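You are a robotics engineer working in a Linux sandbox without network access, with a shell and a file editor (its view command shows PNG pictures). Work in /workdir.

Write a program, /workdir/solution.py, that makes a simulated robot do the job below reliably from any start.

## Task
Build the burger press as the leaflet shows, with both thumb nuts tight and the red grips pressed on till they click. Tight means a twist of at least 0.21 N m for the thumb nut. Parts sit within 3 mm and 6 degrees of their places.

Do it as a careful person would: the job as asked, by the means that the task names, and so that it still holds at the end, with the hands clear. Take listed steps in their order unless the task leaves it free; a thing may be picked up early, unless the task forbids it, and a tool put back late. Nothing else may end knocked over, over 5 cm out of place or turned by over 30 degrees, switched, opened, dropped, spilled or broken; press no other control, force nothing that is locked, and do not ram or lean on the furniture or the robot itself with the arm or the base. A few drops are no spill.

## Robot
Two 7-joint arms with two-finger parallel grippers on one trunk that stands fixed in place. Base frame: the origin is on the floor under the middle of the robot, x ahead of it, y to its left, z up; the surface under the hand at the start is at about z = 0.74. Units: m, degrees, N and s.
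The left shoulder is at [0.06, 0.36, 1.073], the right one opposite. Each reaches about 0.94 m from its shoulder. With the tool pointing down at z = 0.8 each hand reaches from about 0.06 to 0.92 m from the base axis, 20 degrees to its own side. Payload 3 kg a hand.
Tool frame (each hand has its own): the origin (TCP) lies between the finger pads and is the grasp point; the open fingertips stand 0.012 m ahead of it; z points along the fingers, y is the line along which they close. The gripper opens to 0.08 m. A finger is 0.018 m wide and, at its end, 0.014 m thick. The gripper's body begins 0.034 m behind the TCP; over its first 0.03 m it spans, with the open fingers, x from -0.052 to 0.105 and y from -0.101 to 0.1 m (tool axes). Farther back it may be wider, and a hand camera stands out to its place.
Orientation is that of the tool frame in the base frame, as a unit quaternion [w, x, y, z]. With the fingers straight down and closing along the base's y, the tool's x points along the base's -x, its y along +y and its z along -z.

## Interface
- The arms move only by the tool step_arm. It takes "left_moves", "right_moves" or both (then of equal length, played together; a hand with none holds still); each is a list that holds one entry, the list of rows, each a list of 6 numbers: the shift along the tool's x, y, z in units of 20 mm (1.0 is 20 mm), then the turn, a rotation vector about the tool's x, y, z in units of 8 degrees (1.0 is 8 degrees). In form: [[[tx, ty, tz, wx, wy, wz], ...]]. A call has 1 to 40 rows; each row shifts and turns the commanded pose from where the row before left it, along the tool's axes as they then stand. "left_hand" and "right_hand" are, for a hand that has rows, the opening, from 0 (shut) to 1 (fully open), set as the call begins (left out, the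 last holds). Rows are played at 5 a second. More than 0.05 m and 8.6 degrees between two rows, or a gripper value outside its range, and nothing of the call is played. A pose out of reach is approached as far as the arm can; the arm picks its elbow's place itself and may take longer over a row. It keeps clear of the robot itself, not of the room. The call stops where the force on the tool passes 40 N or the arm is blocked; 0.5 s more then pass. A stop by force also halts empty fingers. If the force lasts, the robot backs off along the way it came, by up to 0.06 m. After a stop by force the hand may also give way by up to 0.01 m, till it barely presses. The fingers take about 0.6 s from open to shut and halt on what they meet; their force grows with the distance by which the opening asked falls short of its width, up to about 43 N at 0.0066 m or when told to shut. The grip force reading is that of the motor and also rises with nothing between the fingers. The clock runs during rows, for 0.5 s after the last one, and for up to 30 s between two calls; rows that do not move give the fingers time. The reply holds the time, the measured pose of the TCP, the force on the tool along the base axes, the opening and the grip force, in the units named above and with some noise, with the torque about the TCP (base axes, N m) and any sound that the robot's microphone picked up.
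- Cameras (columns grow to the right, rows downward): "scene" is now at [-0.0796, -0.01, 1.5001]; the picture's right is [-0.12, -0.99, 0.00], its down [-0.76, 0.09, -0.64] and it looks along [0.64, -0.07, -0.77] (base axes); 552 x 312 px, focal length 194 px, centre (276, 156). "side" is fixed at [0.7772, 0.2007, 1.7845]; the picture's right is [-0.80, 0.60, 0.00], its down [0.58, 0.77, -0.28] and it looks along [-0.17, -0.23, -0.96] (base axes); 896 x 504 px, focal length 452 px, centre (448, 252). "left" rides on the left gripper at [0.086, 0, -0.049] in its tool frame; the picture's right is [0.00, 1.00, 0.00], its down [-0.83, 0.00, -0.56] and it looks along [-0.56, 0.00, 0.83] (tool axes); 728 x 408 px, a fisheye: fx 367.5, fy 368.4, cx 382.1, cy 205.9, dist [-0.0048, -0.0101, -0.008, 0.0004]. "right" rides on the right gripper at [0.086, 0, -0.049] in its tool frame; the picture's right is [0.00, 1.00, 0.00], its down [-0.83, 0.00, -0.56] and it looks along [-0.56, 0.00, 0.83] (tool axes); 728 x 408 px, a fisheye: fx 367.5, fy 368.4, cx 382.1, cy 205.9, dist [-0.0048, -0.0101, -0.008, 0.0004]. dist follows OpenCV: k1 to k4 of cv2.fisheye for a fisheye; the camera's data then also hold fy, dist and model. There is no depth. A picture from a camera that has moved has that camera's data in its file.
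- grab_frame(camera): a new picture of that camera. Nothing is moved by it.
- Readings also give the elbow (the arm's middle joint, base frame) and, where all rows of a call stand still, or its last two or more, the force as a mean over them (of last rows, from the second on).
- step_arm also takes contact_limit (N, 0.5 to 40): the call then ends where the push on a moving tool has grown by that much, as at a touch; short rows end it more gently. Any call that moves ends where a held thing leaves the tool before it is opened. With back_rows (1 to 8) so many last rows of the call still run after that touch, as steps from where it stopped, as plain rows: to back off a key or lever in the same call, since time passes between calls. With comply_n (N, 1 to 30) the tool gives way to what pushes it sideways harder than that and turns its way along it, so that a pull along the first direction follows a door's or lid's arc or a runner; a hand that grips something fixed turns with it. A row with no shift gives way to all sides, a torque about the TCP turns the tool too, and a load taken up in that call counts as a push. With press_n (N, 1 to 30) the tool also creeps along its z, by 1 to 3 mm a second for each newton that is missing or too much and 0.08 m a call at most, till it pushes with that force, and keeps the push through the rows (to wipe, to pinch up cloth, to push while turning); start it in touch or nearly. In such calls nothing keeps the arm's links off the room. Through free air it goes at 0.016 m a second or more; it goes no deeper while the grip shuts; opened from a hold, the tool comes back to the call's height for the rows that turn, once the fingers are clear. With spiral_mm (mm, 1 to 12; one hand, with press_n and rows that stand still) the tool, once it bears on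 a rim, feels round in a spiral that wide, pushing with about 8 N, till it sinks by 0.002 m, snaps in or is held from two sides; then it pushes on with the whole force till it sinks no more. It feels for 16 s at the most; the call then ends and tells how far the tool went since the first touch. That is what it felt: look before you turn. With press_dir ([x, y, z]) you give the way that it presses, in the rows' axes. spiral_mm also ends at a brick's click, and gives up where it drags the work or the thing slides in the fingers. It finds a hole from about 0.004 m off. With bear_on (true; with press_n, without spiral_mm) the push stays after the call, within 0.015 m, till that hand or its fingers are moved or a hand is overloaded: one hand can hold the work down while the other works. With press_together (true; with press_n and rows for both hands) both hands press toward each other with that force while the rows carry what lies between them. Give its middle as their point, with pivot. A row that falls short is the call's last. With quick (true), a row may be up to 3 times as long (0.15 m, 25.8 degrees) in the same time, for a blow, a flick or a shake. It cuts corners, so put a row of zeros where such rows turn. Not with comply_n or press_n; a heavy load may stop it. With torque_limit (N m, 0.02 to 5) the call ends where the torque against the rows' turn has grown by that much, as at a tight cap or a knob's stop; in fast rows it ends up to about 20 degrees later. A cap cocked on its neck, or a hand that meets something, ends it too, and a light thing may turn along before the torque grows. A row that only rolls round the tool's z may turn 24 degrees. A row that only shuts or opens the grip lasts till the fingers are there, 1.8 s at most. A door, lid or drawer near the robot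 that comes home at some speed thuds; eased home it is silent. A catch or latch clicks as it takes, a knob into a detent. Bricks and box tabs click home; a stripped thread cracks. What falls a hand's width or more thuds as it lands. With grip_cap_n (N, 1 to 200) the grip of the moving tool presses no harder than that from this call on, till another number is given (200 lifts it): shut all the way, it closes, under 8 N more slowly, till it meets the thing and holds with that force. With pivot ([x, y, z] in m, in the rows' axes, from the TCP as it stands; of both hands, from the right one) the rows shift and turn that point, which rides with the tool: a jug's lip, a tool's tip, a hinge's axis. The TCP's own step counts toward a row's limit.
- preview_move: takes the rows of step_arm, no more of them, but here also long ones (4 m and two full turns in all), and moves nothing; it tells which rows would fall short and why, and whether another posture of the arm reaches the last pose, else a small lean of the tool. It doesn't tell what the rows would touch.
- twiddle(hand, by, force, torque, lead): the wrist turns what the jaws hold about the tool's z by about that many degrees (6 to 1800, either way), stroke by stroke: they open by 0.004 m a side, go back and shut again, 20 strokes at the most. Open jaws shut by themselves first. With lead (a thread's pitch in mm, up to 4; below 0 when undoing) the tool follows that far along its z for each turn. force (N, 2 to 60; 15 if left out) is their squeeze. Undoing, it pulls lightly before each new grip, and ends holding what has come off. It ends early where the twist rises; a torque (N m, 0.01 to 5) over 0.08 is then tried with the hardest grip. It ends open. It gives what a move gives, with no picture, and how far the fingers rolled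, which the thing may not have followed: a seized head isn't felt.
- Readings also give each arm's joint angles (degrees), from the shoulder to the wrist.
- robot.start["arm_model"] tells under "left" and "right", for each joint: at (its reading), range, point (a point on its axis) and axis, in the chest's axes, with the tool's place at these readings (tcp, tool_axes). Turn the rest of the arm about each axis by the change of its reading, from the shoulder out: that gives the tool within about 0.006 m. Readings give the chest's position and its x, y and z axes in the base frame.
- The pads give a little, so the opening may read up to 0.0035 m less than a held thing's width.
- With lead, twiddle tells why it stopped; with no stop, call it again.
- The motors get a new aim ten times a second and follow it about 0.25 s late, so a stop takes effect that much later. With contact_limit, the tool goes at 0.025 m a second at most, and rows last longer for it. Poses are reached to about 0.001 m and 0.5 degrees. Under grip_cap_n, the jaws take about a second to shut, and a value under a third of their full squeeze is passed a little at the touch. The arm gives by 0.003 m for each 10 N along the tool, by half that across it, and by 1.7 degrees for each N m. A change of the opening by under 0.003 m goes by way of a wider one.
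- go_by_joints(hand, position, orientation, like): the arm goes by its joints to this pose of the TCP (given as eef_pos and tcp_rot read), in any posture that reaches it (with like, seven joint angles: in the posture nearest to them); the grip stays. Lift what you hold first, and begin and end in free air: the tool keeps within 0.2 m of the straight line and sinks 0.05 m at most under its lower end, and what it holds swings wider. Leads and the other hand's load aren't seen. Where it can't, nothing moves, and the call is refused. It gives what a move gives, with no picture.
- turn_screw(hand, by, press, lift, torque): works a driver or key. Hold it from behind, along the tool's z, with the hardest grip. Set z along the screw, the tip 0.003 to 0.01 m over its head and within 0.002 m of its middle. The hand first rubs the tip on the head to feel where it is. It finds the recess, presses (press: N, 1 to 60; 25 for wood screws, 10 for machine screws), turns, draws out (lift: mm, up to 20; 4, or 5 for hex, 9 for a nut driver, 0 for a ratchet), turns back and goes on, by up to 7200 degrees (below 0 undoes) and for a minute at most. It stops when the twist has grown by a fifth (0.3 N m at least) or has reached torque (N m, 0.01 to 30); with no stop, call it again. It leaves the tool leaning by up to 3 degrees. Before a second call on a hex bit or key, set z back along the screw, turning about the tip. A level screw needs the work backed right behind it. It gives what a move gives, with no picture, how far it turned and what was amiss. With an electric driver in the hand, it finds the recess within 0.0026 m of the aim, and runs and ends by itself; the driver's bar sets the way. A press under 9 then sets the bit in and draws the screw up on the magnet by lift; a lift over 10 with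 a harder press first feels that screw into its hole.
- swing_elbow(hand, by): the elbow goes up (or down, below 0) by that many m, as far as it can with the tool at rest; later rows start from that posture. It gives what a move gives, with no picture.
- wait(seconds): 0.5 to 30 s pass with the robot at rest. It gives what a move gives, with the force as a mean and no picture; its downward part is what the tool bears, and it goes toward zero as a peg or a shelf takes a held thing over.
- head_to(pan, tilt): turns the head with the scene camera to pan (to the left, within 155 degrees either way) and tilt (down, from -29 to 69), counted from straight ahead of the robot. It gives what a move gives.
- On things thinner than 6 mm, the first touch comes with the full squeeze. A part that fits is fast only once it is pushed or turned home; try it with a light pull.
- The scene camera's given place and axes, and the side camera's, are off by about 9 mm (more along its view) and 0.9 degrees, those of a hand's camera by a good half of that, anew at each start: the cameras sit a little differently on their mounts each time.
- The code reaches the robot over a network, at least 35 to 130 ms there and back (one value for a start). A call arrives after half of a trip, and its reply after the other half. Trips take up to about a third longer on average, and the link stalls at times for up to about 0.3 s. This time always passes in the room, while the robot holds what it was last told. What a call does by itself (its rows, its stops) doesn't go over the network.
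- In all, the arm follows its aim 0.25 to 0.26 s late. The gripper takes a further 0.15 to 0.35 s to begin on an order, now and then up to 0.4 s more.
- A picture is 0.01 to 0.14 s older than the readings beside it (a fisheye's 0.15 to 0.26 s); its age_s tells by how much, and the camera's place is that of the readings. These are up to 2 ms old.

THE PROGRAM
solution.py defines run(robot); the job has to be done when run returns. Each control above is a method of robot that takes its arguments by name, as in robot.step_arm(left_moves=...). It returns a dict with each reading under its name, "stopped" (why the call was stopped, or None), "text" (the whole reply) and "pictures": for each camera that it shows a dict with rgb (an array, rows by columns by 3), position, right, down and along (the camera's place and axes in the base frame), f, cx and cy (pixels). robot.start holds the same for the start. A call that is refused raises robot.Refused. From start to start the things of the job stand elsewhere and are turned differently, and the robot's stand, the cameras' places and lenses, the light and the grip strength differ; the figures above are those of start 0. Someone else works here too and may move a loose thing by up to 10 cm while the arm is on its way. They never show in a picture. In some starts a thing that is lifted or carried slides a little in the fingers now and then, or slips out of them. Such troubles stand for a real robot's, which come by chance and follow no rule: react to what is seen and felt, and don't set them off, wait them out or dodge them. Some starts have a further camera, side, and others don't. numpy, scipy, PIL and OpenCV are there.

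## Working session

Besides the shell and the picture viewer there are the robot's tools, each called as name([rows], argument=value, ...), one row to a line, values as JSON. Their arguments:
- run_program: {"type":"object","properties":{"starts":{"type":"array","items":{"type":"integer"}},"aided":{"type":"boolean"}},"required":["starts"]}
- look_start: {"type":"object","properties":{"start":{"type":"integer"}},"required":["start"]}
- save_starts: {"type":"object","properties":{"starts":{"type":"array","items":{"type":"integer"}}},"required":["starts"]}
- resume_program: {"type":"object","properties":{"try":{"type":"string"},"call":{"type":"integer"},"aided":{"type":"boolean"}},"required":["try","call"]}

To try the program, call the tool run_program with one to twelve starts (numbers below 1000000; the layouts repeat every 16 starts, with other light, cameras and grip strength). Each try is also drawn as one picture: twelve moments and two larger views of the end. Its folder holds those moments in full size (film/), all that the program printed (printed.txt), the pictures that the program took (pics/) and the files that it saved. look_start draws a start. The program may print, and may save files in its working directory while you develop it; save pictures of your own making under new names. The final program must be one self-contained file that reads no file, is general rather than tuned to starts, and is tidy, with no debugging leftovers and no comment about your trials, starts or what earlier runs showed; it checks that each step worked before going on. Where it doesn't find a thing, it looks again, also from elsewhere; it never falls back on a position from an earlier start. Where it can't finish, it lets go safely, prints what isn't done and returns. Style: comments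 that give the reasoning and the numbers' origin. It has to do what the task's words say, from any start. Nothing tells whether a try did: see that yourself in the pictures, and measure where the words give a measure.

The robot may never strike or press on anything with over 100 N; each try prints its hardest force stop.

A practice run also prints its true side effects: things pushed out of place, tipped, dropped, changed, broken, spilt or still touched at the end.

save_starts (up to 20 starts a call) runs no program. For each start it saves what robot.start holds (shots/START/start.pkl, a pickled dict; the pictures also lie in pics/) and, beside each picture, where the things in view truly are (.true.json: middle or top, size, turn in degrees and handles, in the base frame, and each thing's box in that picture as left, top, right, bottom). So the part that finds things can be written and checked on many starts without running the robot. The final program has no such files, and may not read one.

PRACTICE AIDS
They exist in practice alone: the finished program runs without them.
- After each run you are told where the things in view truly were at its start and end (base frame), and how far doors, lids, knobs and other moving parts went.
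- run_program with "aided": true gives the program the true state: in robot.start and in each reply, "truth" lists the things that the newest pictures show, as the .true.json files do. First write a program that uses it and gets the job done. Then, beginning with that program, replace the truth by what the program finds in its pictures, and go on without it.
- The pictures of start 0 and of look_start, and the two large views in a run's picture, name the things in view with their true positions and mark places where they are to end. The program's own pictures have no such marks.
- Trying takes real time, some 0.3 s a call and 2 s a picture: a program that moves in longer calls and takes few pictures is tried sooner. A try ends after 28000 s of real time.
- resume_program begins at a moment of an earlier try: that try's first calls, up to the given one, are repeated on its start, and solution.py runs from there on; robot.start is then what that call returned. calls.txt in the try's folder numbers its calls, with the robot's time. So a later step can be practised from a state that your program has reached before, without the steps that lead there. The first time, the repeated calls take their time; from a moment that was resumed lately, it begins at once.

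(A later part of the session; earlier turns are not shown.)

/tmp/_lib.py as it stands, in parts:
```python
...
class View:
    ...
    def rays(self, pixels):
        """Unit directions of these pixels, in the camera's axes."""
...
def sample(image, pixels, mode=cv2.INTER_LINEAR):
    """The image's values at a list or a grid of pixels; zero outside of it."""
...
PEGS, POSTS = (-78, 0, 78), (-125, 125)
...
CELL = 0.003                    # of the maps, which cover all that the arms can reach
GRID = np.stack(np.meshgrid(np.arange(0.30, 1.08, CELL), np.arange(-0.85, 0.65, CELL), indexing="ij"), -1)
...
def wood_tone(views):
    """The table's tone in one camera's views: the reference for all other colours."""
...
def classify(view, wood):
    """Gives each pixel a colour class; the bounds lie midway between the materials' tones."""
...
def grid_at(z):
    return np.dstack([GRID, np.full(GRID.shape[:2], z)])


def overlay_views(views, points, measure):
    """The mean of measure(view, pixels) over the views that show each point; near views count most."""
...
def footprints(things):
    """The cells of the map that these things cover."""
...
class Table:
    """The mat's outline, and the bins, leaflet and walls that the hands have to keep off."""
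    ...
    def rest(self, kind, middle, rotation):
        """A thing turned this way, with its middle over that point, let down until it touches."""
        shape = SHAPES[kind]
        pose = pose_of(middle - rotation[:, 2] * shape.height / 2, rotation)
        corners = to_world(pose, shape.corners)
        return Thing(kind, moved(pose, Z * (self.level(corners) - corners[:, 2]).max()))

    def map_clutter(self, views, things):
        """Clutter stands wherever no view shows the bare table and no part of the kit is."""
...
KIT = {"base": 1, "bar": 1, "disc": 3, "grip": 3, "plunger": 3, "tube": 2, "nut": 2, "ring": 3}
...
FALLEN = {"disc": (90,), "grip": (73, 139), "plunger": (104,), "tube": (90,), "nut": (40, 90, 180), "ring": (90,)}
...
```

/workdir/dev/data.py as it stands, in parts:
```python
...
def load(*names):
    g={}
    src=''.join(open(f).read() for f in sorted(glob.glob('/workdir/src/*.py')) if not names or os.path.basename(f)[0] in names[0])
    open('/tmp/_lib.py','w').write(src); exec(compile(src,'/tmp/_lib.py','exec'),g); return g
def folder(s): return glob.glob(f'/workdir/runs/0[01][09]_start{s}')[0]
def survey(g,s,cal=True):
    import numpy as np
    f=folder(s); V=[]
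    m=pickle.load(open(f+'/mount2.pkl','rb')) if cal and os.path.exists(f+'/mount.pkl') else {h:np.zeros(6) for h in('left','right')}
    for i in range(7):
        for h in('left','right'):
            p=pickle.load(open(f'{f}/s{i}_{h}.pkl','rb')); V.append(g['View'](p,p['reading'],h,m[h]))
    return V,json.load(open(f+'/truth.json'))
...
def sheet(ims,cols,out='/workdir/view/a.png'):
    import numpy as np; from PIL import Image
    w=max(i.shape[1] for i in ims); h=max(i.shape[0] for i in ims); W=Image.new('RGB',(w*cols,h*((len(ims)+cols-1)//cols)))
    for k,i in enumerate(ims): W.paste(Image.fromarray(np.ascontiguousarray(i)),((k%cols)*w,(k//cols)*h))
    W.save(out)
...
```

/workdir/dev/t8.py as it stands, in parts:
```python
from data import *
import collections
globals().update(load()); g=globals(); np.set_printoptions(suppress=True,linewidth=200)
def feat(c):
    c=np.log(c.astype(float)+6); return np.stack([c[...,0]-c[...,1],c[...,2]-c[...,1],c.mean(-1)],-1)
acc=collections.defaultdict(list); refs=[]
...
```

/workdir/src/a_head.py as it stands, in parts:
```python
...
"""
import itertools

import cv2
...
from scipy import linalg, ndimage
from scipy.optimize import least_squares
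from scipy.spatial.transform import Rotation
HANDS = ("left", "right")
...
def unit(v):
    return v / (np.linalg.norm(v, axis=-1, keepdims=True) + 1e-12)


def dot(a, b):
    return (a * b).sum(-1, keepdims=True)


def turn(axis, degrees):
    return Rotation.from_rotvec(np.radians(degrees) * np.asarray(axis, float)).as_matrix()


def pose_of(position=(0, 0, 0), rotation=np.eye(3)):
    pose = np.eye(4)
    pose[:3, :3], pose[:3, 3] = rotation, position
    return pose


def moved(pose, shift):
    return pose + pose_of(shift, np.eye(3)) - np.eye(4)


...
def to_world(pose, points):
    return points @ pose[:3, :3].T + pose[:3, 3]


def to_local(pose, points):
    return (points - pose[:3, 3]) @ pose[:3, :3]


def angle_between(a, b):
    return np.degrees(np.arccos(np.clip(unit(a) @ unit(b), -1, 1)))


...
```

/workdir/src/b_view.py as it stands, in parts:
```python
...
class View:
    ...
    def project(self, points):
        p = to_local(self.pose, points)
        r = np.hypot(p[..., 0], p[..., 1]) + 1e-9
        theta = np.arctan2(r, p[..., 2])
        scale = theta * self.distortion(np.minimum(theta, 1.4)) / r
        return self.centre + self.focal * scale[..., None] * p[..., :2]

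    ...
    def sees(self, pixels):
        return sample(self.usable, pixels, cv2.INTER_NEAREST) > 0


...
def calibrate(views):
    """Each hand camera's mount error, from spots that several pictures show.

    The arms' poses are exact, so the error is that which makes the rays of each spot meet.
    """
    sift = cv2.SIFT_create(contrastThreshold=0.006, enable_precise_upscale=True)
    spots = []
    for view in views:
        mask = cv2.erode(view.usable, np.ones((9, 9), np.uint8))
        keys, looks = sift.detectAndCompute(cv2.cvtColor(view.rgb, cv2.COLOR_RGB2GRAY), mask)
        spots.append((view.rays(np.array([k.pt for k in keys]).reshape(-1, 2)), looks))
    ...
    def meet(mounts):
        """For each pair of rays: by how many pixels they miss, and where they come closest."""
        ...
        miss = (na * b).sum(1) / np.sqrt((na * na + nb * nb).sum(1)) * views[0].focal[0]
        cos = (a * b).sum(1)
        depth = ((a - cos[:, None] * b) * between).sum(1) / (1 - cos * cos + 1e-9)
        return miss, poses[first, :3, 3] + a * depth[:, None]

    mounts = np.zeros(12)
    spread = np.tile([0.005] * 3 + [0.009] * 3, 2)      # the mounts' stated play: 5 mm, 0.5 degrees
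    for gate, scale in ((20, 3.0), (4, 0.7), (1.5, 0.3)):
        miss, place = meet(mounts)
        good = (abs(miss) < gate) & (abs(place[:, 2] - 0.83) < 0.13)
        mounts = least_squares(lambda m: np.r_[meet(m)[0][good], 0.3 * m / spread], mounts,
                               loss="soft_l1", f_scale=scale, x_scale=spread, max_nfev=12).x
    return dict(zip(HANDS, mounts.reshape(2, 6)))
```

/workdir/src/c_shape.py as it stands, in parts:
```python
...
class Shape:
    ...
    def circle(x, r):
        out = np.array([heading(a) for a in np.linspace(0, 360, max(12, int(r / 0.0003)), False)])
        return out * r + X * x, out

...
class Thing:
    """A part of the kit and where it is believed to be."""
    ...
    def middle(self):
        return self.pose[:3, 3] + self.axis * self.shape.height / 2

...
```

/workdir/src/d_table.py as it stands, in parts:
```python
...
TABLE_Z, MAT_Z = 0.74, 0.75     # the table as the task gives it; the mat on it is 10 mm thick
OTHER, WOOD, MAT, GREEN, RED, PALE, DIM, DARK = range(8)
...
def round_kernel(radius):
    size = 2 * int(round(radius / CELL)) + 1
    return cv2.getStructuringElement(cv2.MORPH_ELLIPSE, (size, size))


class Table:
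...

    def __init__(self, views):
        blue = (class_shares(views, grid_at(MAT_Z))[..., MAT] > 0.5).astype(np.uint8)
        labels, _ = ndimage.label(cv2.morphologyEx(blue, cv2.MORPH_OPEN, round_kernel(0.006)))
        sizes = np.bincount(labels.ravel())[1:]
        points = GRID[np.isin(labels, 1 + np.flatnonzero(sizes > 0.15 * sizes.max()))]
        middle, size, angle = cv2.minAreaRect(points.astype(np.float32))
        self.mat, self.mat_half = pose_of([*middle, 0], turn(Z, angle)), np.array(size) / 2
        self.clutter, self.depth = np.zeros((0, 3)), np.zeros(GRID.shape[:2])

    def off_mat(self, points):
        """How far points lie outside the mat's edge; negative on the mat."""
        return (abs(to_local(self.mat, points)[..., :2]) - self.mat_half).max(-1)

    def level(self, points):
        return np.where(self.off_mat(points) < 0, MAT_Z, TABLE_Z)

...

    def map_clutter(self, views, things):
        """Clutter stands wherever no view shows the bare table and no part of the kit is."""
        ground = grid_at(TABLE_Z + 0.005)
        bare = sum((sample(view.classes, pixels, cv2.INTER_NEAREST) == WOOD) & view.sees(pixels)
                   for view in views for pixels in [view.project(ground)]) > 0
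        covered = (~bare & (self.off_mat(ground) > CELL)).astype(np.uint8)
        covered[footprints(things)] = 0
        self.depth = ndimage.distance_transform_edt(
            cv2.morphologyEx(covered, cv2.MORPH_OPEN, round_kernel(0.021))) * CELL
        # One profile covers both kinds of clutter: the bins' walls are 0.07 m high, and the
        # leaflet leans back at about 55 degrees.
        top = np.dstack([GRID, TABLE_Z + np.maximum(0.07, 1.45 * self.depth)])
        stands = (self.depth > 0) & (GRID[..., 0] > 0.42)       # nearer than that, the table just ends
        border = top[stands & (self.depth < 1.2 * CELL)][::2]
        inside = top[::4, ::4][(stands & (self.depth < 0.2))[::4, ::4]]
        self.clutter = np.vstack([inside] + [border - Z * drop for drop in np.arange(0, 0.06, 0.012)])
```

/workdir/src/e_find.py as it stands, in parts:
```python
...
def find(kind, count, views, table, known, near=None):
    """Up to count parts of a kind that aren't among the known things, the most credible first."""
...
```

```bash
cd /workdir; cat > src/f_plan.py <<'E'
# ---------------------------------------------------------------- reach and room

SHOULDER = {"left": np.array([0.06, 0.36, 1.073]), "right": np.array([0.06, -0.36, 1.073])}
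DOWN = turn(Y, 180)             # fingers straight down, closing along y
SPINS = np.array([pose_of(rotation=turn(Z, angle)) for angle in range(0, 360, 10)])
GAP = 0.003                     # the least that the hand keeps from anything


def posture(hand, tools):
    """How an arm stands, elbow up, with its tool at these poses; the sizes are the arm model's.

    Gives the wrist's centre, the axis that the wrist bends about, and the last three joints.
    """
    x, y, z, position = np.moveaxis(tools[..., :3, :], -1, 0)
    flange = position - 0.207 * z
    forearm = unit(flange - SHOULDER[hand])
    for _ in range(6):
        out = unit(forearm - z * dot(forearm, z))
        wrist = flange - 0.088 * out
        span = np.linalg.norm(wrist - SHOULDER[hand], axis=-1, keepdims=True)
        along = (wrist - SHOULDER[hand]) / span
        level = unit(np.cross(Z, along))
        dip = np.arccos(np.clip((0.3928 ** 2 + span ** 2 - 0.3266 ** 2) / (0.7856 * span), -1, 1)) + 0.211
        forearm = along * np.cos(dip) + np.cross(level, along) * np.sin(dip)
    hinge, mirror = np.cross(out, z), -1 if hand == "left" else 1
    joints = (np.arccos(np.clip(dot(hinge, level), -1, 1)), np.arccos(np.clip(dot(forearm, z), -1, 1)),
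              mirror * np.arctan2(dot(out, y), -dot(out, x)))
    fifth, sixth, seventh = np.degrees(joints)[..., 0]
    return wrist, hinge, fifth, sixth, (seventh + 225) % 360 - 180      # counted from mid-range, -45


def strain(hand, tools):
    """What these tool poses cost an arm; infinite beyond its reach or near its joints' ends."""
    wrist, _, fifth, sixth, seventh = posture(hand, tools)
    span = np.linalg.norm(wrist - SHOULDER[hand], axis=-1)      # 0.719 with the arm stretched
    tilt = np.degrees(np.arccos(np.clip(-tools[..., 2, 2], -1, 1)))
    cost = ((tilt / 30) ** 2 + span + (np.maximum(span - 0.68, 0) / 0.025) ** 2 + (fifth / 80) ** 4
            + (np.maximum(35 - sixth, 0) / 15) ** 2 + (seventh / 115) ** 4)
    possible = (span < 0.713) & (tilt < 85) & (fifth < 110) & (sixth > 15) & (abs(seventh) < 135)
    return np.where(possible, cost, np.inf)


def hand_boxes(opening):
    """The low and the high corners of boxes round one half of the hand (y > 0), in the tool frame."""
    pad = opening / 2
    boxes = np.array([(-0.011, pad, -0.008, 0.011, pad + 0.016, 0.01),          # fingertip
                      (-0.011, pad, -0.02, 0.011, pad + 0.022, -0.008),         # finger
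                      (-0.011, pad, -0.034, 0.011, pad + 0.028, -0.02),
                      (-0.021, 0, -0.11, 0.021, 0.103, -0.034),                 # body
                      (-0.053, 0, -0.11, -0.021, 0.018, -0.046),                # box on its back
                      (0.021, 0, -0.11, 0.07, 0.016, -0.064),                   # camera's stalk
                      (0.067, 0, -0.12, 0.116, 0.022, -0.041),                  # camera
                      (-0.046, 0, -0.2, 0.046, 0.103, -0.108)])                 # last link
    return boxes[:, :3], boxes[:, 3:]


def hand_corners(opening):
    half = np.array([list(itertools.product(*np.transpose(box))) for box in zip(*hand_boxes(opening))])
    return np.concatenate([half, half * [1, -1, 1]], 1)


def closeness(gaps):
    """What it costs to pass things by these gaps; from 12 mm on, nothing."""
    return np.where(gaps < GAP, np.inf, 2 * np.maximum(1 - gaps / 0.012, 0) ** 2)


class Room:
    """What a hand may run into near one point.

    All things stand on the table, so a hand that has room at a pose also has room above it.
    """

    def __init__(self, table, things, point):
        clouds = [to_world(thing.pose, thing.shape.surface) for thing in things] + [table.clutter]
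        clouds = [cloud[np.linalg.norm(cloud - point, axis=1) < 0.34] for cloud in clouds]
        self.table, self.points = table, np.vstack(clouds)
        self.owner = np.repeat(np.arange(len(clouds)), [len(cloud) for cloud in clouds])

    def ground(self, tools, opening):
        """What it costs to come this close to the table or the mat."""
        corners = np.einsum("nij,bcj->nbci", tools[:, :3, :3], hand_corners(opening)) + tools[:, None, None, :3, 3]
        gaps = (corners[..., 2] - self.table.level(corners, margin=GAP)).min(-1)
        return np.where(gaps[:, 0] < GAP, np.inf, closeness(0.6 * gaps[:, 1:]).sum(1))

    def cost(self, hand, tool, opening):
        """What it costs to come this close to the things and the clutter."""
        local = to_local(tool, self.points)
        local[:, 1] = abs(local[:, 1])
        near = (local[:, 2] < 0.022) & (local[:, 1] < 0.115) & (abs(local[:, 0] - 0.032) < 0.097)
        low, high = hand_boxes(opening)
        outside = np.maximum(np.maximum(low - local[near, None], local[near, None] - high), 0)
        gaps = np.ones(self.owner[-1] + 1)
        np.minimum.at(gaps, self.owner[near], np.sqrt((outside ** 2).sum(-1).min(1)))
        # The wrist is a drum 0.16 m long and 0.058 m in radius, and less well placed than the hand.
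        wrist, hinge = posture(hand, tool)[:2]
        offsets = np.vstack([self.points, [*wrist[:2], MAT_Z]]) - wrist
        offsets -= np.clip(offsets @ hinge, -0.08, 0.08)[:, None] * hinge
        lowest = wrist[2] - 0.08 * abs(hinge[2]) - MAT_Z
        wrist_gap = min(np.sqrt((offsets ** 2).sum(1).min()), lowest) - 0.058
        return closeness(np.r_[gaps, 0.3 * wrist_gap]).sum()


# ---------------------------------------------------------------- choosing how to hold a part

# Where the pads may hold a part: from which height, to which, its width there, and the heights
# on its axis that the tool may aim at.
HOLDS = {"disc": (0, 0.0103, 0.052, (0.005, 0.0137, 0.0165)),
         "ring": (0, 0.04, 0.059, (0.02, 0.03, 0.038)),
         "plunger": (0.02, 0.089, 0.0118, (0.05, 0.07, 0.083)),
         "tube": (0, 0.07, 0.02, (0.05, 0.061, 0.068)),
         "bar": (0, 0.012, 0.03, (0.0137, 0.0165)),
         "nut": (0.006, 0.018, 0.031, (0.012, 0.016, 0.019)),
         "grip": (0.015, 0.026, 0.036, (0.02, 0.025))}


def width_of(kind):
    return HOLDS[kind][2]


@functools.cache
def holds_of(kind):
    """Tool poses in a part's frame, closing square to its axis, and what each costs in firmness."""
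    low, high, _, heights = HOLDS[kind]
    line = np.outer(np.linspace(low, high, 100), Z)
    holds, costs = [], []
    for pitch, height, back in itertools.product(range(-180, 180, 8), heights, (0, 0.004, 0.008)):
        rotation = turn(Y, pitch + 4) @ DOWN
        tool = pose_of(Z * height - back * rotation[:, 2], rotation)
        x, _, z = to_local(tool, line).T
        touch = ((abs(x) < 0.007) & (z > -0.008) & (z < 0.011)).mean() * (high - low)
        if touch > 0.006 and (back == 0 or abs(pitch + 4) > 20):
            holds.append(tool)
            costs.append(max(1 - touch / 0.012, 0) * 2 + 60 * back)
    return np.array(holds), np.array(costs)


def alike_poses(kind, pose):
    """The poses in which a part looks just as it does in this one."""
    across = np.cross(Z, pose[:3, 2])
    if kind != "bar" and np.linalg.norm(across) > 0.1:      # one of them has its y axis level
        pose = pose_of(pose[:3, 3], np.column_stack([np.cross(unit(across), pose[:3, 2]), unit(across), pose[:3, 2]]))
    poses = pose @ (SPINS[::18] if kind == "bar" else SPINS)
    if kind in ENDS_ALIKE and pose[2, 2] < 0.5:
        poses = np.vstack([poses, poses @ pose_of(Z * SHAPES[kind].height, turn(X, 180))])
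    return poses


class Site:
    """The ways in which the hands can hold a part at one place.

    The part may be at any of the poses.  The fingers are open by one of the plays on each side,
    and the arm has to reach up by rise from there as well.
    """

    def __init__(self, kind, poses, holds, room, plays, rise=0.05):
        self.room, self.tools = room, poses @ holds[:, None]
        self.openings = [min(width_of(kind) + 2 * play, 0.08) for play in plays]
        self.bounds, self.solved = {}, {}
        for hand in HANDS:
            bounds = strain(hand, self.tools)
            reached = np.isfinite(bounds)
            tools = self.tools[reached]
            bounds[reached] = (np.maximum(bounds[reached], strain(hand, moved(tools, Z * rise)))
                               + room.ground(tools, self.openings[-1]))
            self.bounds[hand] = bounds

    def best(self, hand, hold):
        """The lowest cost of a hold here, with its tool pose and opening."""
        if (hand, hold) not in self.solved:
            best, bounds = (np.inf, None, None), self.bounds[hand][hold]
            for index, opening in itertools.product(np.argsort(bounds), self.openings):
                if bounds[index] >= best[0]:
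                    break
                tool = self.tools[hold, index]
                cost = bounds[index] + self.room.cost(hand, tool, opening)
                if cost < best[0] and np.isfinite(self.room.ground(tool[None], opening)[0]):
                    best = cost, tool, opening
            self.solved[hand, hold] = best
        return self.solved[hand, hold]


Plan = collections.namedtuple("Plan", "cost hand tool opening")
NO_PLAN = Plan(np.inf, None, None, None)


def plan_carry(source, goal, costs):
    """The best way to pick a part up at one site so that it can be set down at the other."""
    best = NO_PLAN
    for hand in HANDS:
        bounds = source.bounds[hand].min(1) + goal.bounds[hand].min(1) + costs
        for hold in np.argsort(bounds):
            if bounds[hold] >= best.cost:
                break
            cost, tool, opening = source.best(hand, hold)
            cost += costs[hold]
            if cost + goal.bounds[hand][hold].min() < best.cost:
                best = min(best, Plan(cost + goal.best(hand, hold)[0], hand, tool, opening), key=lambda plan: plan.cost)
    return best


E
python3 - <<'E'
p='/workdir/src/a_head.py'; s=open(p).read()
s=s.replace("import itertools\n","import collections\nimport functools\nimport itertools\n").replace("pose + pose_of(shift, np.eye(3)) - np.eye(4)","pose + pose_of(shift) - np.eye(4)")
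open(p,'w').write(s)
p='/workdir/src/d_table.py'; s=open(p).read()
s=s.replace('''    def level(self, points):
        return np.where(self.off_mat(points) < 0, MAT_Z, TABLE_Z)''','''    def level(self, points, margin=0):
        return np.where(self.off_mat(points) < margin, MAT_Z, TABLE_Z)''')
open(p,'w').write(s)
E
python3 --version; grep -n "joint\|\[" runs/009_start16/log.txt | head -14 | cut -c1-200
```

```text
Python 3.13.15
1:0 left 1.8 None [-1.7 -1.2  1.2] [ 0.39 62.75 12.65] [10.8, -18.6, 2.8, 141.7, 2.5, 62.7, 12.0]
2:0 right 1.8 None [ 2.  -0.9 -2.1] [ 0.41 62.39 19.69] [10.8, -14.7, 9.6, 138.2, 5.2, 62.3, 17.5]
3:1 left 4.6 None [ 0.2  0.4 -0.3] [ 0.54 67.72 33.79] [22.3, 11.8, 16.1, 110.9, 4.5, 67.6, 36.1]
4:1 right 4.6 None [-0.6  0.9 -0.6] [  0.45  65.46 -16.65] [-6.5, -4.4, -12.2, 130.6, -5.1, 65.4, -16.0]
5:2 left 7.3 None [ 0.6 -0.6 -1.5] [ 0.66 93.2   4.53] [9.4, 35.6, 7.7, 73.7, -2.0, 93.0, 6.6]
6:2 right 7.3 None [-1.4  1.9 -0.4] [ 0.64 90.61 -2.9 ] [7.0, 30.8, 0.1, 81.0, -1.1, 90.4, -2.5]
7:3 left 10.3 None [ 0.6 -0.8  0.2] [  0.51  55.67 -63.27] [-2.9, 8.4, 12.5, 117.9, -7.1, 55.8, -61.6]
8:3 right 10.3 None [ 0.  -0.5  0.6] [  0.51  54.1  -83.03] [-10.9, 8.7, -0.2, 117.5, -5.1, 54.4, -83.2]
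9:4 left 13.4 None [ 1.  -1.   0.7] [   0.56   46.41 -101.05] [4.6, 20.9, 16.2, 103.0, -38.4, 49.3, -97.0]
10:4 right 13.4 None [ 0.2  0.9 -0.6] [   0.54   33.42 -125.35] [-9.2, 17.7, 4.0, 109.7, -28.9, 33.9, -124.2]
11:5 left 16.1 None [-0.6 -2.1 -0.4] [   0.48   56.91 -142.24] [-11.6, 4.6, 22.4, 123.6, 2.6, 56.5, -140.8]
12:5 right 16.1 None [ 0.4  0.1 -0.7] [   0.58   43.84 -109.45] [10.6, 23.8, 12.2, 99.2, -36.1, 46.1, -105.8]
13:6 left 18.9 None [0.  2.3 0.7] [  0.66  81.83 -49.56] [30.7, 40.4, 20.6, 73.7, -32.0, 85.5, -43.7]
14:6 right 18.9 None [-0.9  0.1 -0.4] [   0.41   48.6  -128.49] [-11.1, -5.3, 3.2, 137.4, 1.0, 48.2, -128.8]
```

```bash
cd /workdir; python3 - <<'E'
p='/workdir/src/f_plan.py'; s=open(p).read()
s=s.replace("range(-180, 180, 8)","range(-176, 180, 8)").replace("pitch + 4","pitch")
s=s.replace("offsets = np.vstack([self.points, [*wrist[:2], MAT_Z]]) - wrist","offsets = self.points - wrist")
s=s.replace("(offsets ** 2).sum(1).min())","(offsets ** 2).sum(1).min(initial=1))").replace("gaps = np.ones(self.owner[-1] + 1)","gaps = np.ones(self.owner.max(initial=0) + 1)")
open(p,'w').write(s)
E
cat > src/g_bench.py <<'E'
# ---------------------------------------------------------------- the state of the work

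# A part's place: how far along the base, and three heights of its foot above the base's foot:
# where it may first catch on its way down, where it is let go, and where it comes to rest.
Seat = collections.namedtuple("Seat", "kind along mouth let_go rest")
STEPS = [[Seat(kind, along / 1000, *heights) for along in places] for kind, places, *heights in (
    ("disc", PEGS, 0.0233, 0.019, 0.019),
    ("ring", PEGS, 0.0293, 0.019, 0.019),
    ("plunger", PEGS, 0.059, 0.0293, 0.0293),
    ("tube", POSTS, 0.131, 0.035, 0.019),       # any lower, the post would meet the palm
    ("bar", (0,), 0.131, 0.089, 0.089),
    ("nut", POSTS, 0.131, 0.109, 0.101),        # its thread takes 8 mm above the bar
    ("grip", PEGS, 0.1223, 0.111, 0.111))]
PICK_PLAYS, SEAT_PLAYS = (0.01, 0.005), (0.004,)
STEEPEST = 50                   # fitted at a steeper pitch, a part would be out of the camera's sight


class Bench:
    """What is known of the table, the press so far and the loose parts; plans the next move."""

    def __init__(self, table):
        self.table, self.base, self.built, self.loose = table, None, {}, []

    @property
    def press(self):
        return [self.base, *self.built.values()] if self.base else []

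    @property
    def things(self):
        return self.press + self.loose

    @property
    def clear_height(self):
        return max(to_world(thing.pose, thing.shape.corners)[:, 2].max() for thing in self.things) + 0.018

    def move_press(self, pose):
        step = pose @ np.linalg.inv(self.base.pose)
        for thing in self.press:
            thing.pose = step @ thing.pose

    def seat_pose(self, seat, height):
        return self.base.pose @ pose_of((seat.along, 0, height))

    def site(self, thing, holds, plays=PICK_PLAYS, rise=0.05, without=None):
        others = [other for other in self.things if other not in (thing, without)]
        room = Room(self.table, others + [thing], thing.middle)
        return Site(thing.kind, alike_poses(thing.kind, thing.pose), holds, room, plays, rise)

    def seat_site(self, seat, holds, without=None):
        thing = Thing(seat.kind, self.seat_pose(seat, seat.let_go))
        return self.site(thing, holds, SEAT_PLAYS, 0.15 - seat.let_go, without)

    def plan_fitting(self, seats):
        """The part to take next, its seat, and the plan for it; that costs infinity if there is none."""
        kind = seats[0].kind
        holds, costs = holds_of(kind)
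        parts = [thing for thing in self.loose if thing.kind == kind]
        sources, goals = [self.site(part, holds) for part in parts], [self.seat_site(seat, holds) for seat in seats]
        plans = [[plan_carry(source, goal, costs + steepness(holds)) for goal in goals] for source in sources]
        table = np.array([[min(plan.cost, 100) for plan in row] for row in plans])
        part, seat = min(zip(*linear_sum_assignment(table)), key=lambda pair: table[pair])
        return parts[part], seats[seat], plans[part][seat]

    def free_spots(self, without, count=8):
        """Roomy places on bare, level ground, near the press and well within reach."""
        ground = grid_at(0)
        taken = (self.table.depth > 0) | footprints([thing for thing in self.things if thing is not without])
        room = ndimage.distance_transform_edt(~taken) * CELL
        level = abs(self.table.off_mat(ground)) > without.shape.height / 2 + without.shape.radius
        far = np.linalg.norm(GRID - (self.base.middle[:2] * [0.5, 0.5] + [0.28, 0]), axis=-1)
        merit = np.where(level & (room > 0.06) & (self.table.off_mat(ground) < 0.1) & (GRID[..., 0] > 0.42),
                         2 * np.minimum(room, 0.13) - far, -np.inf)
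        for _ in range(count):
            cell = np.unravel_index(np.argmax(merit), merit.shape)
            if np.isfinite(merit[cell]):
                yield ground[cell]
                merit[np.linalg.norm(GRID - GRID[cell], axis=-1) < 0.08] = -np.inf

    def resting_places(self, part):
        """Where a part could be set down: upright at first, then in each way that it can lie."""
        spots = list(self.free_spots(part))
        for tilt in (0, *FALLEN[part.kind]):
            yield [self.table.rest(part.kind, spot, turn(Z, angle) @ turn(Y, tilt))
                   for spot in spots[:4 if tilt else None] for angle in range(0, 360 if tilt else 1, 45)]

    def plan_relay(self, part, seat):
        """Where to set down a part that can't be fitted from where it is, and the plan for that."""
        holds, costs = holds_of(part.kind)
        source, goal = self.site(part, holds), self.seat_site(seat, holds, part)
        best = np.inf, None, NO_PLAN
        for places in self.resting_places(part):
            for place in places:
                between = self.site(place, holds, without=part)
                first = plan_carry(source, between, costs)
                if first.cost < best[0]:
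                    total = first.cost + plan_carry(between, goal, costs + steepness(holds)).cost
                    best = min(best, (total, place, first), key=lambda entry: entry[0])
            if np.isfinite(best[0]):
                break
        return best[1:]


def steepness(holds):
    return np.where(-holds[:, 2, 2] > np.cos(np.radians(STEEPEST)), 0, np.inf)


E
sed -i 's/from scipy.optimize import least_squares/from scipy.optimize import least_squares, linear_sum_assignment/' src/a_head.py
cat > dev/t15.py <<'E'
# cache Table + things per layout
from data import *
g=load(); globals().update(g)
for s in map(int,sys.argv[1:]):
    V,T=survey(g,s)
    for h in HANDS:
        w=wood_tone([v for v in V if v.hand==h])
        for v in V:
            if v.hand==h: classify(v,w)
    tb=Table(V); known=[]
    for k,n in KIT.items():
        if k=='disc': tb.map_clutter(V,known)
        known+=find(k,n,V,tb,known)
    tb.map_clutter(V,known)
    print(s,[(t.kind,round(t.score,2)) for t in known if t.score<.52],len(known))
    pickle.dump((tb.__dict__,[(t.kind,t.pose) for t in known]),open(folder(s)+'/bench.pkl','wb'))
E
cd dev; export OMP_NUM_THREADS=1 OPENBLAS_NUM_THREADS=1; (python3 t15.py 16 17 18 19 20 21 22 23 > /tmp/o1 & sleep 1; python3 t15.py 24 25 26 27 28 29 30 31 >/tmp/o2; wait; cat /tmp/o1 /tmp/o2)
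```

```text
16 [] 17
17 [] 18
18 [] 18
19 [] 18
20 [('base', np.float64(0.5))] 18
21 [] 18
22 [] 18
23 [] 17
24 [] 18
25 [] 18
26 [] 18
27 [] 18
28 [] 18
29 [] 18
30 [('base', np.float64(0.52))] 18
31 [] 18
```

```bash
cd /workdir/dev; cat > t16.py <<'E'
from data import *
g=load('abcdefg'); globals().update(g)
def bench(s):
    d,th=pickle.load(open(folder(s)+'/bench.pkl','rb')); tb=Table.__new__(Table); tb.__dict__=d
    b=Bench(tb); th=[Thing(*x) for x in th]; b.base=th[0]; b.loose=th[1:]
    if s==16: b.loose.append(tb.rest('nut',np.array([.47,-.15,0]),turn(Y,90)))
    if s==23: b.loose.append(tb.rest('tube',np.array([.517,-.196,0]),np.eye(3)))
    if s==24:
        t=min(b.loose,key=lambda t:np.linalg.norm(t.middle[:2]-[.844,-.495])); t.pose=tb.rest('grip',t.middle,turn(Y,139)).pose
    return b
def show(p,t): 
    if p.hand is None: return '--'
    return f"{p.hand[0]}{p.cost:.1f}"+(f"/t{angle_between(-p.tool[:3,2],Z):.0f}p{angle_between(-p.tool[:3,2],t.axis):.0f}" if angle_between(-p.tool[:3,2],Z)>17 or angle_between(-p.tool[:3,2],t.axis)>17 else '')+('n' if p.opening<width_of(t.kind)+.015 else '')
if __name__=='__main__':
  for s in map(int,sys.argv[1:]):
    b=bench(s); o=f'L{s-16}'; t0=time.time()
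    for seats in STEPS:
        seats=list(seats); o+=' '+seats[0].kind[:2].upper()
        while seats:
            part,seat,plan=b.plan_fitting(seats); o+=' '+show(plan,part)
            if plan.cost>14 and seat.kind!='bar':
                pl,p2=b.plan_relay(part,seat); o+='['+show(p2,part)
                if pl: part.pose=pl.pose; o+=f'@{pl.middle[0]:.2f},{pl.middle[1]:.2f},{angle_between(pl.axis,Z):.0f}>'+show(b.plan_fitting([seat])[2],part)
                o+=']'
            b.loose.remove(part); part.pose=b.seat_pose(seat,seat.rest); b.built[seat]=part; seats.remove(seat)
    print(o,f'{time.time()-t0:.0f}s',flush=True)
E
cat > all.sh <<'E'
cd /workdir/dev; export OMP_NUM_THREADS=1 OPENBLAS_NUM_THREADS=1; (python3 $1 16 17 18 19 20 21 22 23 > /tmp/o1 2>&1 & sleep 1; python3 $1 24 25 26 27 28 29 30 31 >/tmp/o2 2>&1; wait; cat /tmp/o1 /tmp/o2)
E
bash all.sh t16.py
```

```text
L0 DI r4.1 l4.2 l4.8 RI l2.1 l2.2 l2.2 PL r1.9 r2.0 r2.0 TU r2.5 r2.7 BA r3.9 NU r2.0 --[l4.2/t14p80@0.45,0.16,40>r3.3/t24p16] GR r2.2 r2.3 r2.4 36s
L1 DI l3.9 l4.0 r4.3 RI r2.1 l2.3 l2.3 PL r1.9 r2.1 r2.6/t9p24 TU l2.7 r2.8 BA r6.0 NU l2.3 r2.4 GR r2.2 r2.3 r5.9/t38p40 24s
L2 DI r4.2 --[--] --[--] RI r2.2 r2.4 l3.7 PL r2.0 r2.0 r2.1 TU r2.8 --[l10.0/t18p72@0.51,0.07,0>r2.5] BA r5.3 NU r2.4 --[--] GR r2.6 r2.9 r2.9 58s
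L3 DI l3.9 l3.9 --[--] RI l2.1 l2.3 r2.5 PL r2.0 r2.0 r2.2 TU r2.6 r4.0 BA r3.1 NU r2.9 r3.2 GR r2.2 r2.3 r6.9/t29p48 24s
L4 DI l3.9 l3.9 --[--] RI l2.2 l2.2 l2.5 PL r2.0 r2.2 r2.4 TU r2.6 --[--] BA -- NU r2.1 r2.2 GR r2.2 r2.2 r2.3 34s
L5 DI l3.9 r4.4 l5.1 RI l2.2 l2.2 r2.3 PL r2.0 r2.0 r2.6/t9p24 TU r2.5 r2.6 BA -- NU l2.5 r2.8 GR r2.2 r2.2 r2.8 29s
L6 DI l4.7 l7.6n --[--] RI r2.2 l2.3 l2.5 PL r2.0 r2.0 r3.1/t4p24 TU r2.6 r2.8 BA r6.5n NU r2.1 r2.2 GR r2.2 r2.6 r2.7 29s
L7 DI l3.9 r4.7 l5.0 RI l2.3 l2.3 l2.7 PL r2.0 r2.0 r4.0/t15p32 TU r2.6 r3.3 BA -- NU r2.6 l2.7 GR r2.3 r2.3 r2.4 21s
L8 DI l3.9 r4.5 r5.0 RI r2.1 l2.4 r2.5 PL r1.9 r2.0 r2.1 TU r2.5 r2.5 BA r5.3 NU r2.3 l3.5 GR r2.2 r2.2 --[--] 33s
L9 DI l3.8 l4.0 l4.5 RI l2.0 r2.2 l2.2 PL r2.0 r2.0 l2.3 TU r2.5 l2.6 BA -- NU r2.1 r2.2 GR r2.2 r2.3 l2.3 30s
L10 DI l3.9 l4.2 r5.0/t22p0 RI l2.2 l2.2 l2.4 PL r2.0 r2.2 l2.3 TU l2.8 r3.7 BA -- NU l2.3 r2.5 GR r2.3 r2.4 r2.7 26s
L11 DI l3.8 r4.3 l4.6 RI r2.2 l2.1 l2.4 PL r2.1 r2.4 r2.4/t8p24 TU l2.8 l3.2 BA -- NU r2.0 r2.2 GR r2.2 r2.3 r2.5 23s
L12 DI l3.9 l3.9 r4.0 RI r2.2 l2.3 l2.6 PL r2.0 r2.1 r2.5 TU r2.8 r2.9 BA -- NU r2.2 r2.6 GR r2.3 r2.4 r2.4 20s
L13 DI r4.5 r4.7 l5.4 RI l2.2 r2.2 l2.4 PL r2.0 r2.1 l2.4 TU l2.6 r2.7 BA r2.8 NU r2.1 l2.2 GR r2.2 r2.3 r2.4 34s
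L14 DI l3.8 l4.2 r6.0 RI l2.2 r2.2 l2.2 PL r1.9 r1.9 r2.7 TU l2.5 r2.6 BA r5.2 NU r2.1 r4.3/t14p24 GR r2.1 r2.5 r2.7 25s
L15 DI l4.0 l4.4 l5.4 RI r2.1 l2.1 l2.2 PL r2.1 l2.1 l2.2 TU r2.5 l2.7 BA -- NU l3.4/t27p16 l4.4/t29p16 GR r2.3 r2.3 r2.4 27s
```

```bash
cd /workdir/dev; cat > t17.py <<'E'
from t16 import *
ims=[]
for s in map(int,sys.argv[1:]):
    b=bench(s); V,T=survey(g,s)
    im=overlay_views(V,grid_at(.75),lambda v,p: sample(v.rgb,p).astype(np.float32)).clip(0,255).astype(np.uint8)
    im=cv2.resize(im,None,fx=1.25,fy=1.25)
    def px(p): return tuple(((p[:2]-GRID[0,0])/CELL*1.25+.1)[::-1].round().astype(int))
    for p in b.table.clutter:
        if p[2]>.805: cv2.circle(im,px(p),0,(255,0,0) if p[2]<.812 else (255,0,255))
    for t in b.things:
        for p in to_world(t.pose,t.shape.corners)[::2]: cv2.circle(im,px(p),0,(255,255,0))
    ims.append(im[::-1,::-1])
sheet(ims,2)
E
python3 t17.py 18 19 20 21 22 23
```

```text
(no output)
```

View /workdir/view/a.png

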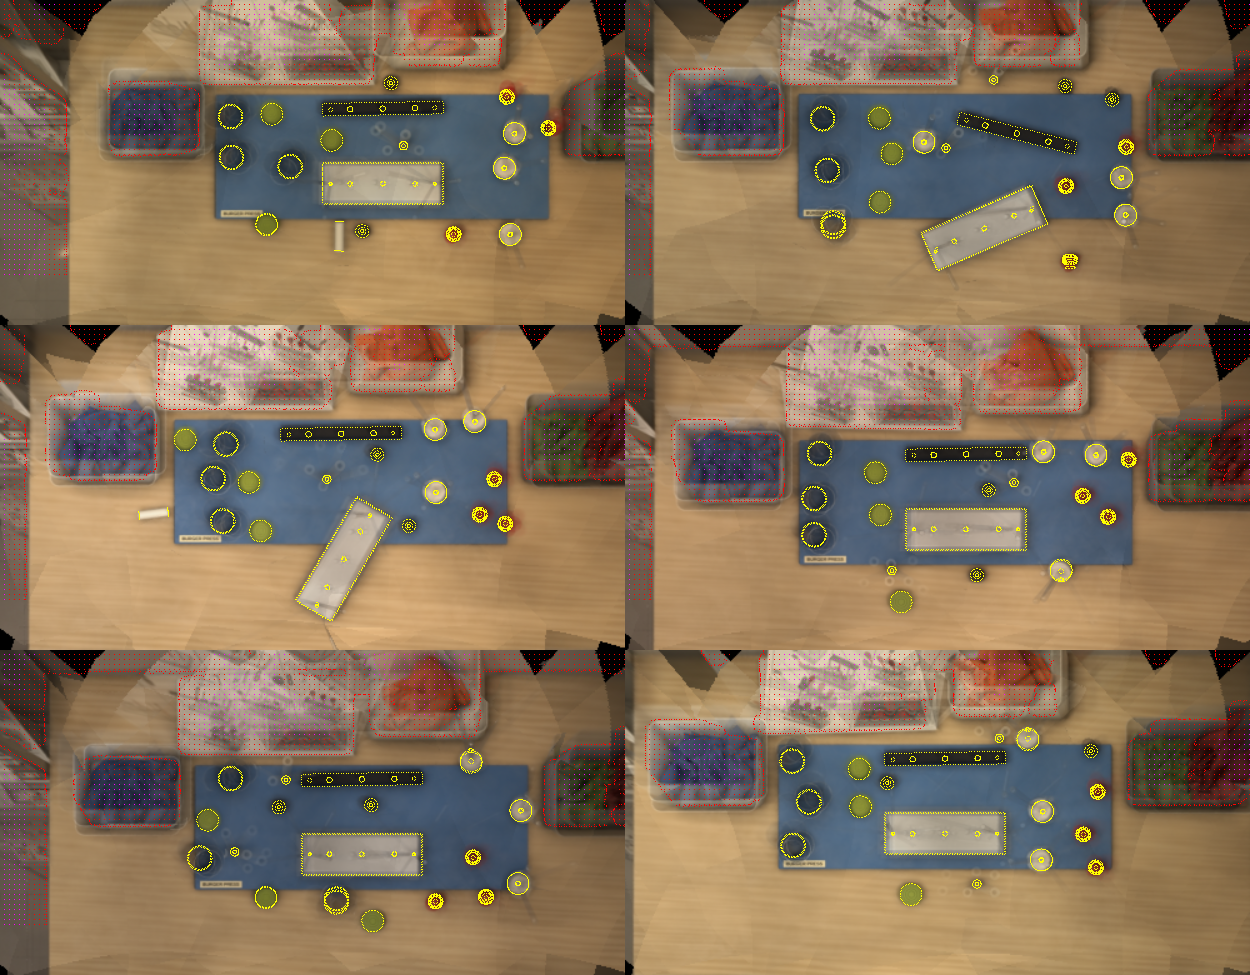

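```bash
cd /workdir/dev; cat > t18.py <<'E'
from t16 import *
def cloud(views):
    sift = cv2.SIFT_create(contrastThreshold=0.006, enable_precise_upscale=True); sp=[]
    for v in views:
        k,l=sift.detectAndCompute(cv2.cvtColor(v.rgb,cv2.COLOR_RGB2GRAY),cv2.erode(v.usable,np.ones((9,9),np.uint8))); sp.append((v.rays(np.array([a.pt for a in k]))@v.pose[:3,:3].T,l))
    P=[]
    for i,j in itertools.combinations(range(len(views)),2):
        for m,o in cv2.BFMatcher().knnMatch(sp[i][1],sp[j][1],k=2):
            if m.distance<.75*o.distance:
                a,b=sp[i][0][m.queryIdx],sp[j][0][m.trainIdx]; d=views[j].eye-views[i].eye; c=a@b; n=np.cross(a,b)
                if c<.985 and abs(d@unit(n))<.0007: P.append(views[i].eye+a*((a-c*b)@d)/(1-c*c))
    return np.array(P)
ims=[]
for s in map(int,sys.argv[1:]):
    b=bench(s); V,T=survey(g,s); P=cloud(V); back=b.table.mat[0,3]+.15
    Q=P[(P[:,0]>back)&(P[:,0]<back+.3)&(P[:,1]>b.table.mat[1,3]+.03)&(P[:,1]<b.table.mat[1,3]+.42)&(P[:,2]>.745)&(P[:,2]<1.1)]
    A=np.c_[Q[:,:2]-[back,b.table.mat[1,3]],np.ones(len(Q))]; c=least_squares(lambda c:A@c-Q[:,2],[1.4,0,.7],loss='cauchy',f_scale=.003).x
    foot=(.74-c[2])/c[0]; col=b.table.depth[:,int((b.table.mat[1,3]+.1+.85)/CELL)]; xs=GRID[:,0,0]
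    print(s,len(Q),np.round(c,3),'lean',round(np.degrees(np.arctan(c[0])),1),'foot',round(foot,4),'map foot',round(xs[(col>0)&(xs>back-.01)][0]-back,4),'bar',np.round(b.loose[0].middle[:2]-[back,b.table.mat[1,3]],3),'ymin',np.round(np.sort(Q[abs(A@c-Q[:,2])<.003][:,1])[0]-b.table.mat[1,3],3))
    im=np.full((300,420,3),255,np.uint8)
    for p in P[P[:,0]>back-.05]: cv2.circle(im,(int((p[0]-back+.05)*1200),int(290-(p[2]-.74)*1200)),1,(255,0,0) if p[1]>b.table.mat[1,3] else (0,0,255),-1)
    cv2.line(im,(60,0),(60,300),0);cv2.line(im,(0,290-69),(420,290-69),0); ims.append(im)
sheet(ims[:6],3)
E
python3 t18.py 20 21 23 25 26 28 31 17
```

```text
20 105 [1.749e+00 1.000e-03 7.020e-01] lean 60.2 foot 0.0218 map foot 0.024 bar [-0.035  0.   ] ymin 0.03
21 196 [ 1.733 -0.039  0.706] lean 60.0 foot 0.0198 map foot 0.0255 bar [-0.034 -0.001] ymin 0.032
23 125 [1.708 0.047 0.684] lean 59.6 foot 0.0331 map foot 0.036 bar [-0.034 -0.   ] ymin 0.034
25 146 [ 1.723 -0.002  0.7  ] lean 59.9 foot 0.0233 map foot 0.0283 bar [-0.015  0.019] ymin 0.032
26 95 [ 1.724 -0.008  0.692] lean 59.9 foot 0.0279 map foot 0.033 bar [-0.034  0.001] ymin 0.031
28 77 [1.717 0.004 0.705] lean 59.8 foot 0.0203 map foot 0.027 bar [-0.035 -0.   ] ymin 0.037
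31 133 [ 1.728 -0.005  0.703] lean 59.9 foot 0.0214 map foot 0.027 bar [-0.033  0.001] ymin 0.03
17 222 [ 1.734 -0.007  0.703] lean 60.0 foot 0.0211 map foot 0.027 bar [-0.033  0.001] ymin 0.043
```

View /workdir/view/a.png

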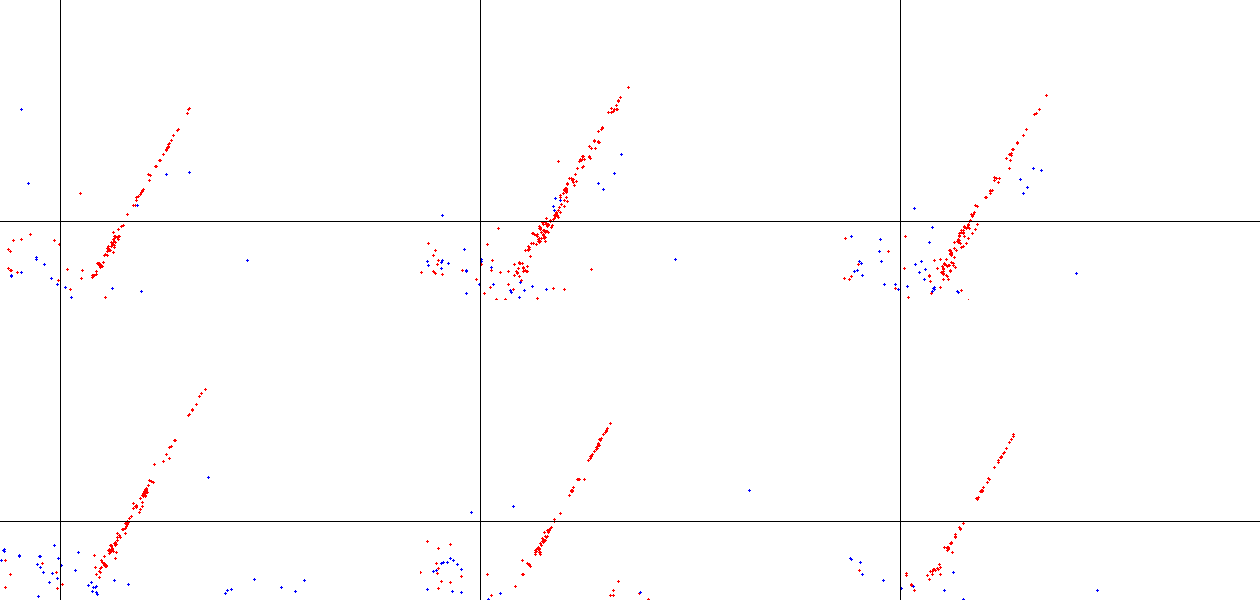

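```bash
cd /workdir; python3 - <<'E'
p='/workdir/src/b_view.py'; s=open(p).read()
s=s.replace('''    """Each hand camera's mount error, from spots that several pictures show.
''','''    """Each hand camera's mount error, from spots that several pictures show; also these spots.
''')
s=s.replace('''    return dict(zip(HANDS, mounts.reshape(2, 6)))
''','''    miss, place = meet(mounts)
    return dict(zip(HANDS, mounts.reshape(2, 6))), place[abs(miss) < 1]
''')
open(p,'w').write(s)
p='/workdir/src/d_table.py'; s=open(p).read()
i=s.index("    def map_clutter")
s=s[:i]+'''    def map_clutter(self, views, things):
        """Clutter stands wherever no view shows the bare table and no part of the kit is."""
        ground = grid_at(TABLE_Z + 0.005)
        bare = sum((sample(view.classes, pixels, cv2.INTER_NEAREST) == WOOD) & view.sees(pixels)
                   for view in views for pixels in [view.project(ground)]) > 0
        covered = (~bare & (self.off_mat(ground) > CELL)).astype(np.uint8)
        covered[footprints(things)] = 0
        self.depth = ndimage.distance_transform_edt(
            cv2.morphologyEx(covered, cv2.MORPH_OPEN, round_kernel(0.021))) * CELL
        stands = (self.depth > 0) & (GRID[..., 0] > 0.42)       # nearer than that, the table just ends
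        leaflet, under = self.leaflet(ground)
        # The rest is taken for bins: their rims are 0.065 m high, and cloths are heaped in them.
        top = np.dstack([GRID, TABLE_Z + np.clip(0.05 + self.depth, 0.065, 0.13)])
        border = top[stands & ~under & (self.depth < 1.2 * CELL)][::2]
        inside = top[::4, ::4][(stands & ~under & (self.depth < 0.2))[::4, ::4]]
        self.clutter = np.vstack([leaflet, inside] + [border - Z * drop for drop in np.arange(0, 0.06, 0.012)])

    def leaflet(self, ground):
        """Points on the leaflet, which leans back on its stand, and the cells that it covers."""
        spots = self.spots[(self.off_mat(self.spots) > 0.01) & (abs(self.spots[:, 2] - 0.88) < 0.13)]
        corners = spots[np.random.default_rng(0).integers(len(spots), size=(3, 1500))]
        normals = unit(np.cross(corners[1] - corners[0], corners[2] - corners[0]))
        on_plane = (abs(normals @ spots.T - dot(normals, corners[0])) < 0.003) & (abs(abs(normals[:, 2:]) - 0.5) < 0.25)
        spots = spots[on_plane[on_plane.sum(1).argmax()]]
        if len(spots) < 25:
            return np.zeros((0, 3)), np.zeros(GRID.shape[:2], bool)
        middle = np.median(spots, 0)
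        normal = np.linalg.svd(spots - spots.mean(0), full_matrices=False)[2][2]
        along = unit(np.cross(Z, normal * np.sign(normal[2])))
        back, up = np.cross(Z, along), np.cross(normal * np.sign(normal[2]), along)
        foot = spots.mean(0) + up * (TABLE_Z - spots[:, 2].mean()) / up[2]
        # Its foot is as long as the table stays covered just behind it.
        steps = np.arange(-0.45, 0.45, CELL)
        cells = ((foot + 0.02 * back + np.outer(steps, along))[:, :2] - GRID[0, 0]) / CELL
        runs = ndimage.label(sample(self.depth, cells[:, ::-1], cv2.INTER_NEAREST) > 0)[0]
        steps = steps[runs == runs[abs(steps - (middle - foot) @ along).argmin()]]
        first, last = steps[0] - CELL, steps[-1] + CELL
        sheet = [foot + a * along + b * up for a in np.linspace(first, last, 60) for b in np.arange(0, 0.33, 0.006)]
        beside = abs((ground - foot) @ along - (first + last) / 2) - (last - first) / 2
        return np.array(sheet), (beside < 0.006) & ((ground - foot) @ back > -0.01)


'''
s=s.replace('''    def __init__(self, views):
        blue =''','''    def __init__(self, views, spots):
        self.spots = spots
        blue =''')
open(p,'w').write(s)
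p='/workdir/src/f_plan.py'; s=open(p).read()
s=s.replace("0.021, 0.103, -0.034","0.021, 0.101, -0.034").replace("0.046, 0.103, -0.108","0.046, 0.101, -0.108")
s=s.replace('''            holds.append(tool)
            costs.append(max(1 - touch / 0.012, 0) * 2 + 60 * back)
''','''            # The bar may be held a little off its middle; the pads bear the torque of its 3.5 N.
            for aside in (0, -0.015, 0.015, -0.03, 0.03) if kind == "bar" else (0,):
                holds.append(moved(tool, X * aside))
                costs.append(max(1 - touch / 0.012, 0) * 2 + 60 * back + (aside / 0.02) ** 2)
''')
open(p,'w').write(s)
p='/workdir/dev/t15.py'; s=open(p).read()
s=s.replace("    V,T=survey(g,s)\n","    V,T=survey(g,s); spots=calibrate(V)[1]\n").replace("Table(V)","Table(V,spots)")
open(p,'w').write(s)
p='/workdir/dev/t17.py'; s=open(p).read()
s=s.replace("p[2]>.805","p[2]>.80").replace("p[2]<.812","p[2]<.808")
open(p,'w').write(s)
E
cd dev; bash all.sh t15.py | tr '\n' ' '; python3 t17.py 18 20 23 25 28 31
```

```text
16 [] 17 17 [] 18 18 [] 18 19 [] 18 20 [('base', np.float64(0.5))] 18 21 [] 18 22 [] 18 23 [] 17 24 [] 18 25 [] 18 26 [] 18 27 [] 18 28 [] 18 29 [] 18 30 [('base', np.float64(0.52))] 18 31 [] 18 
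```

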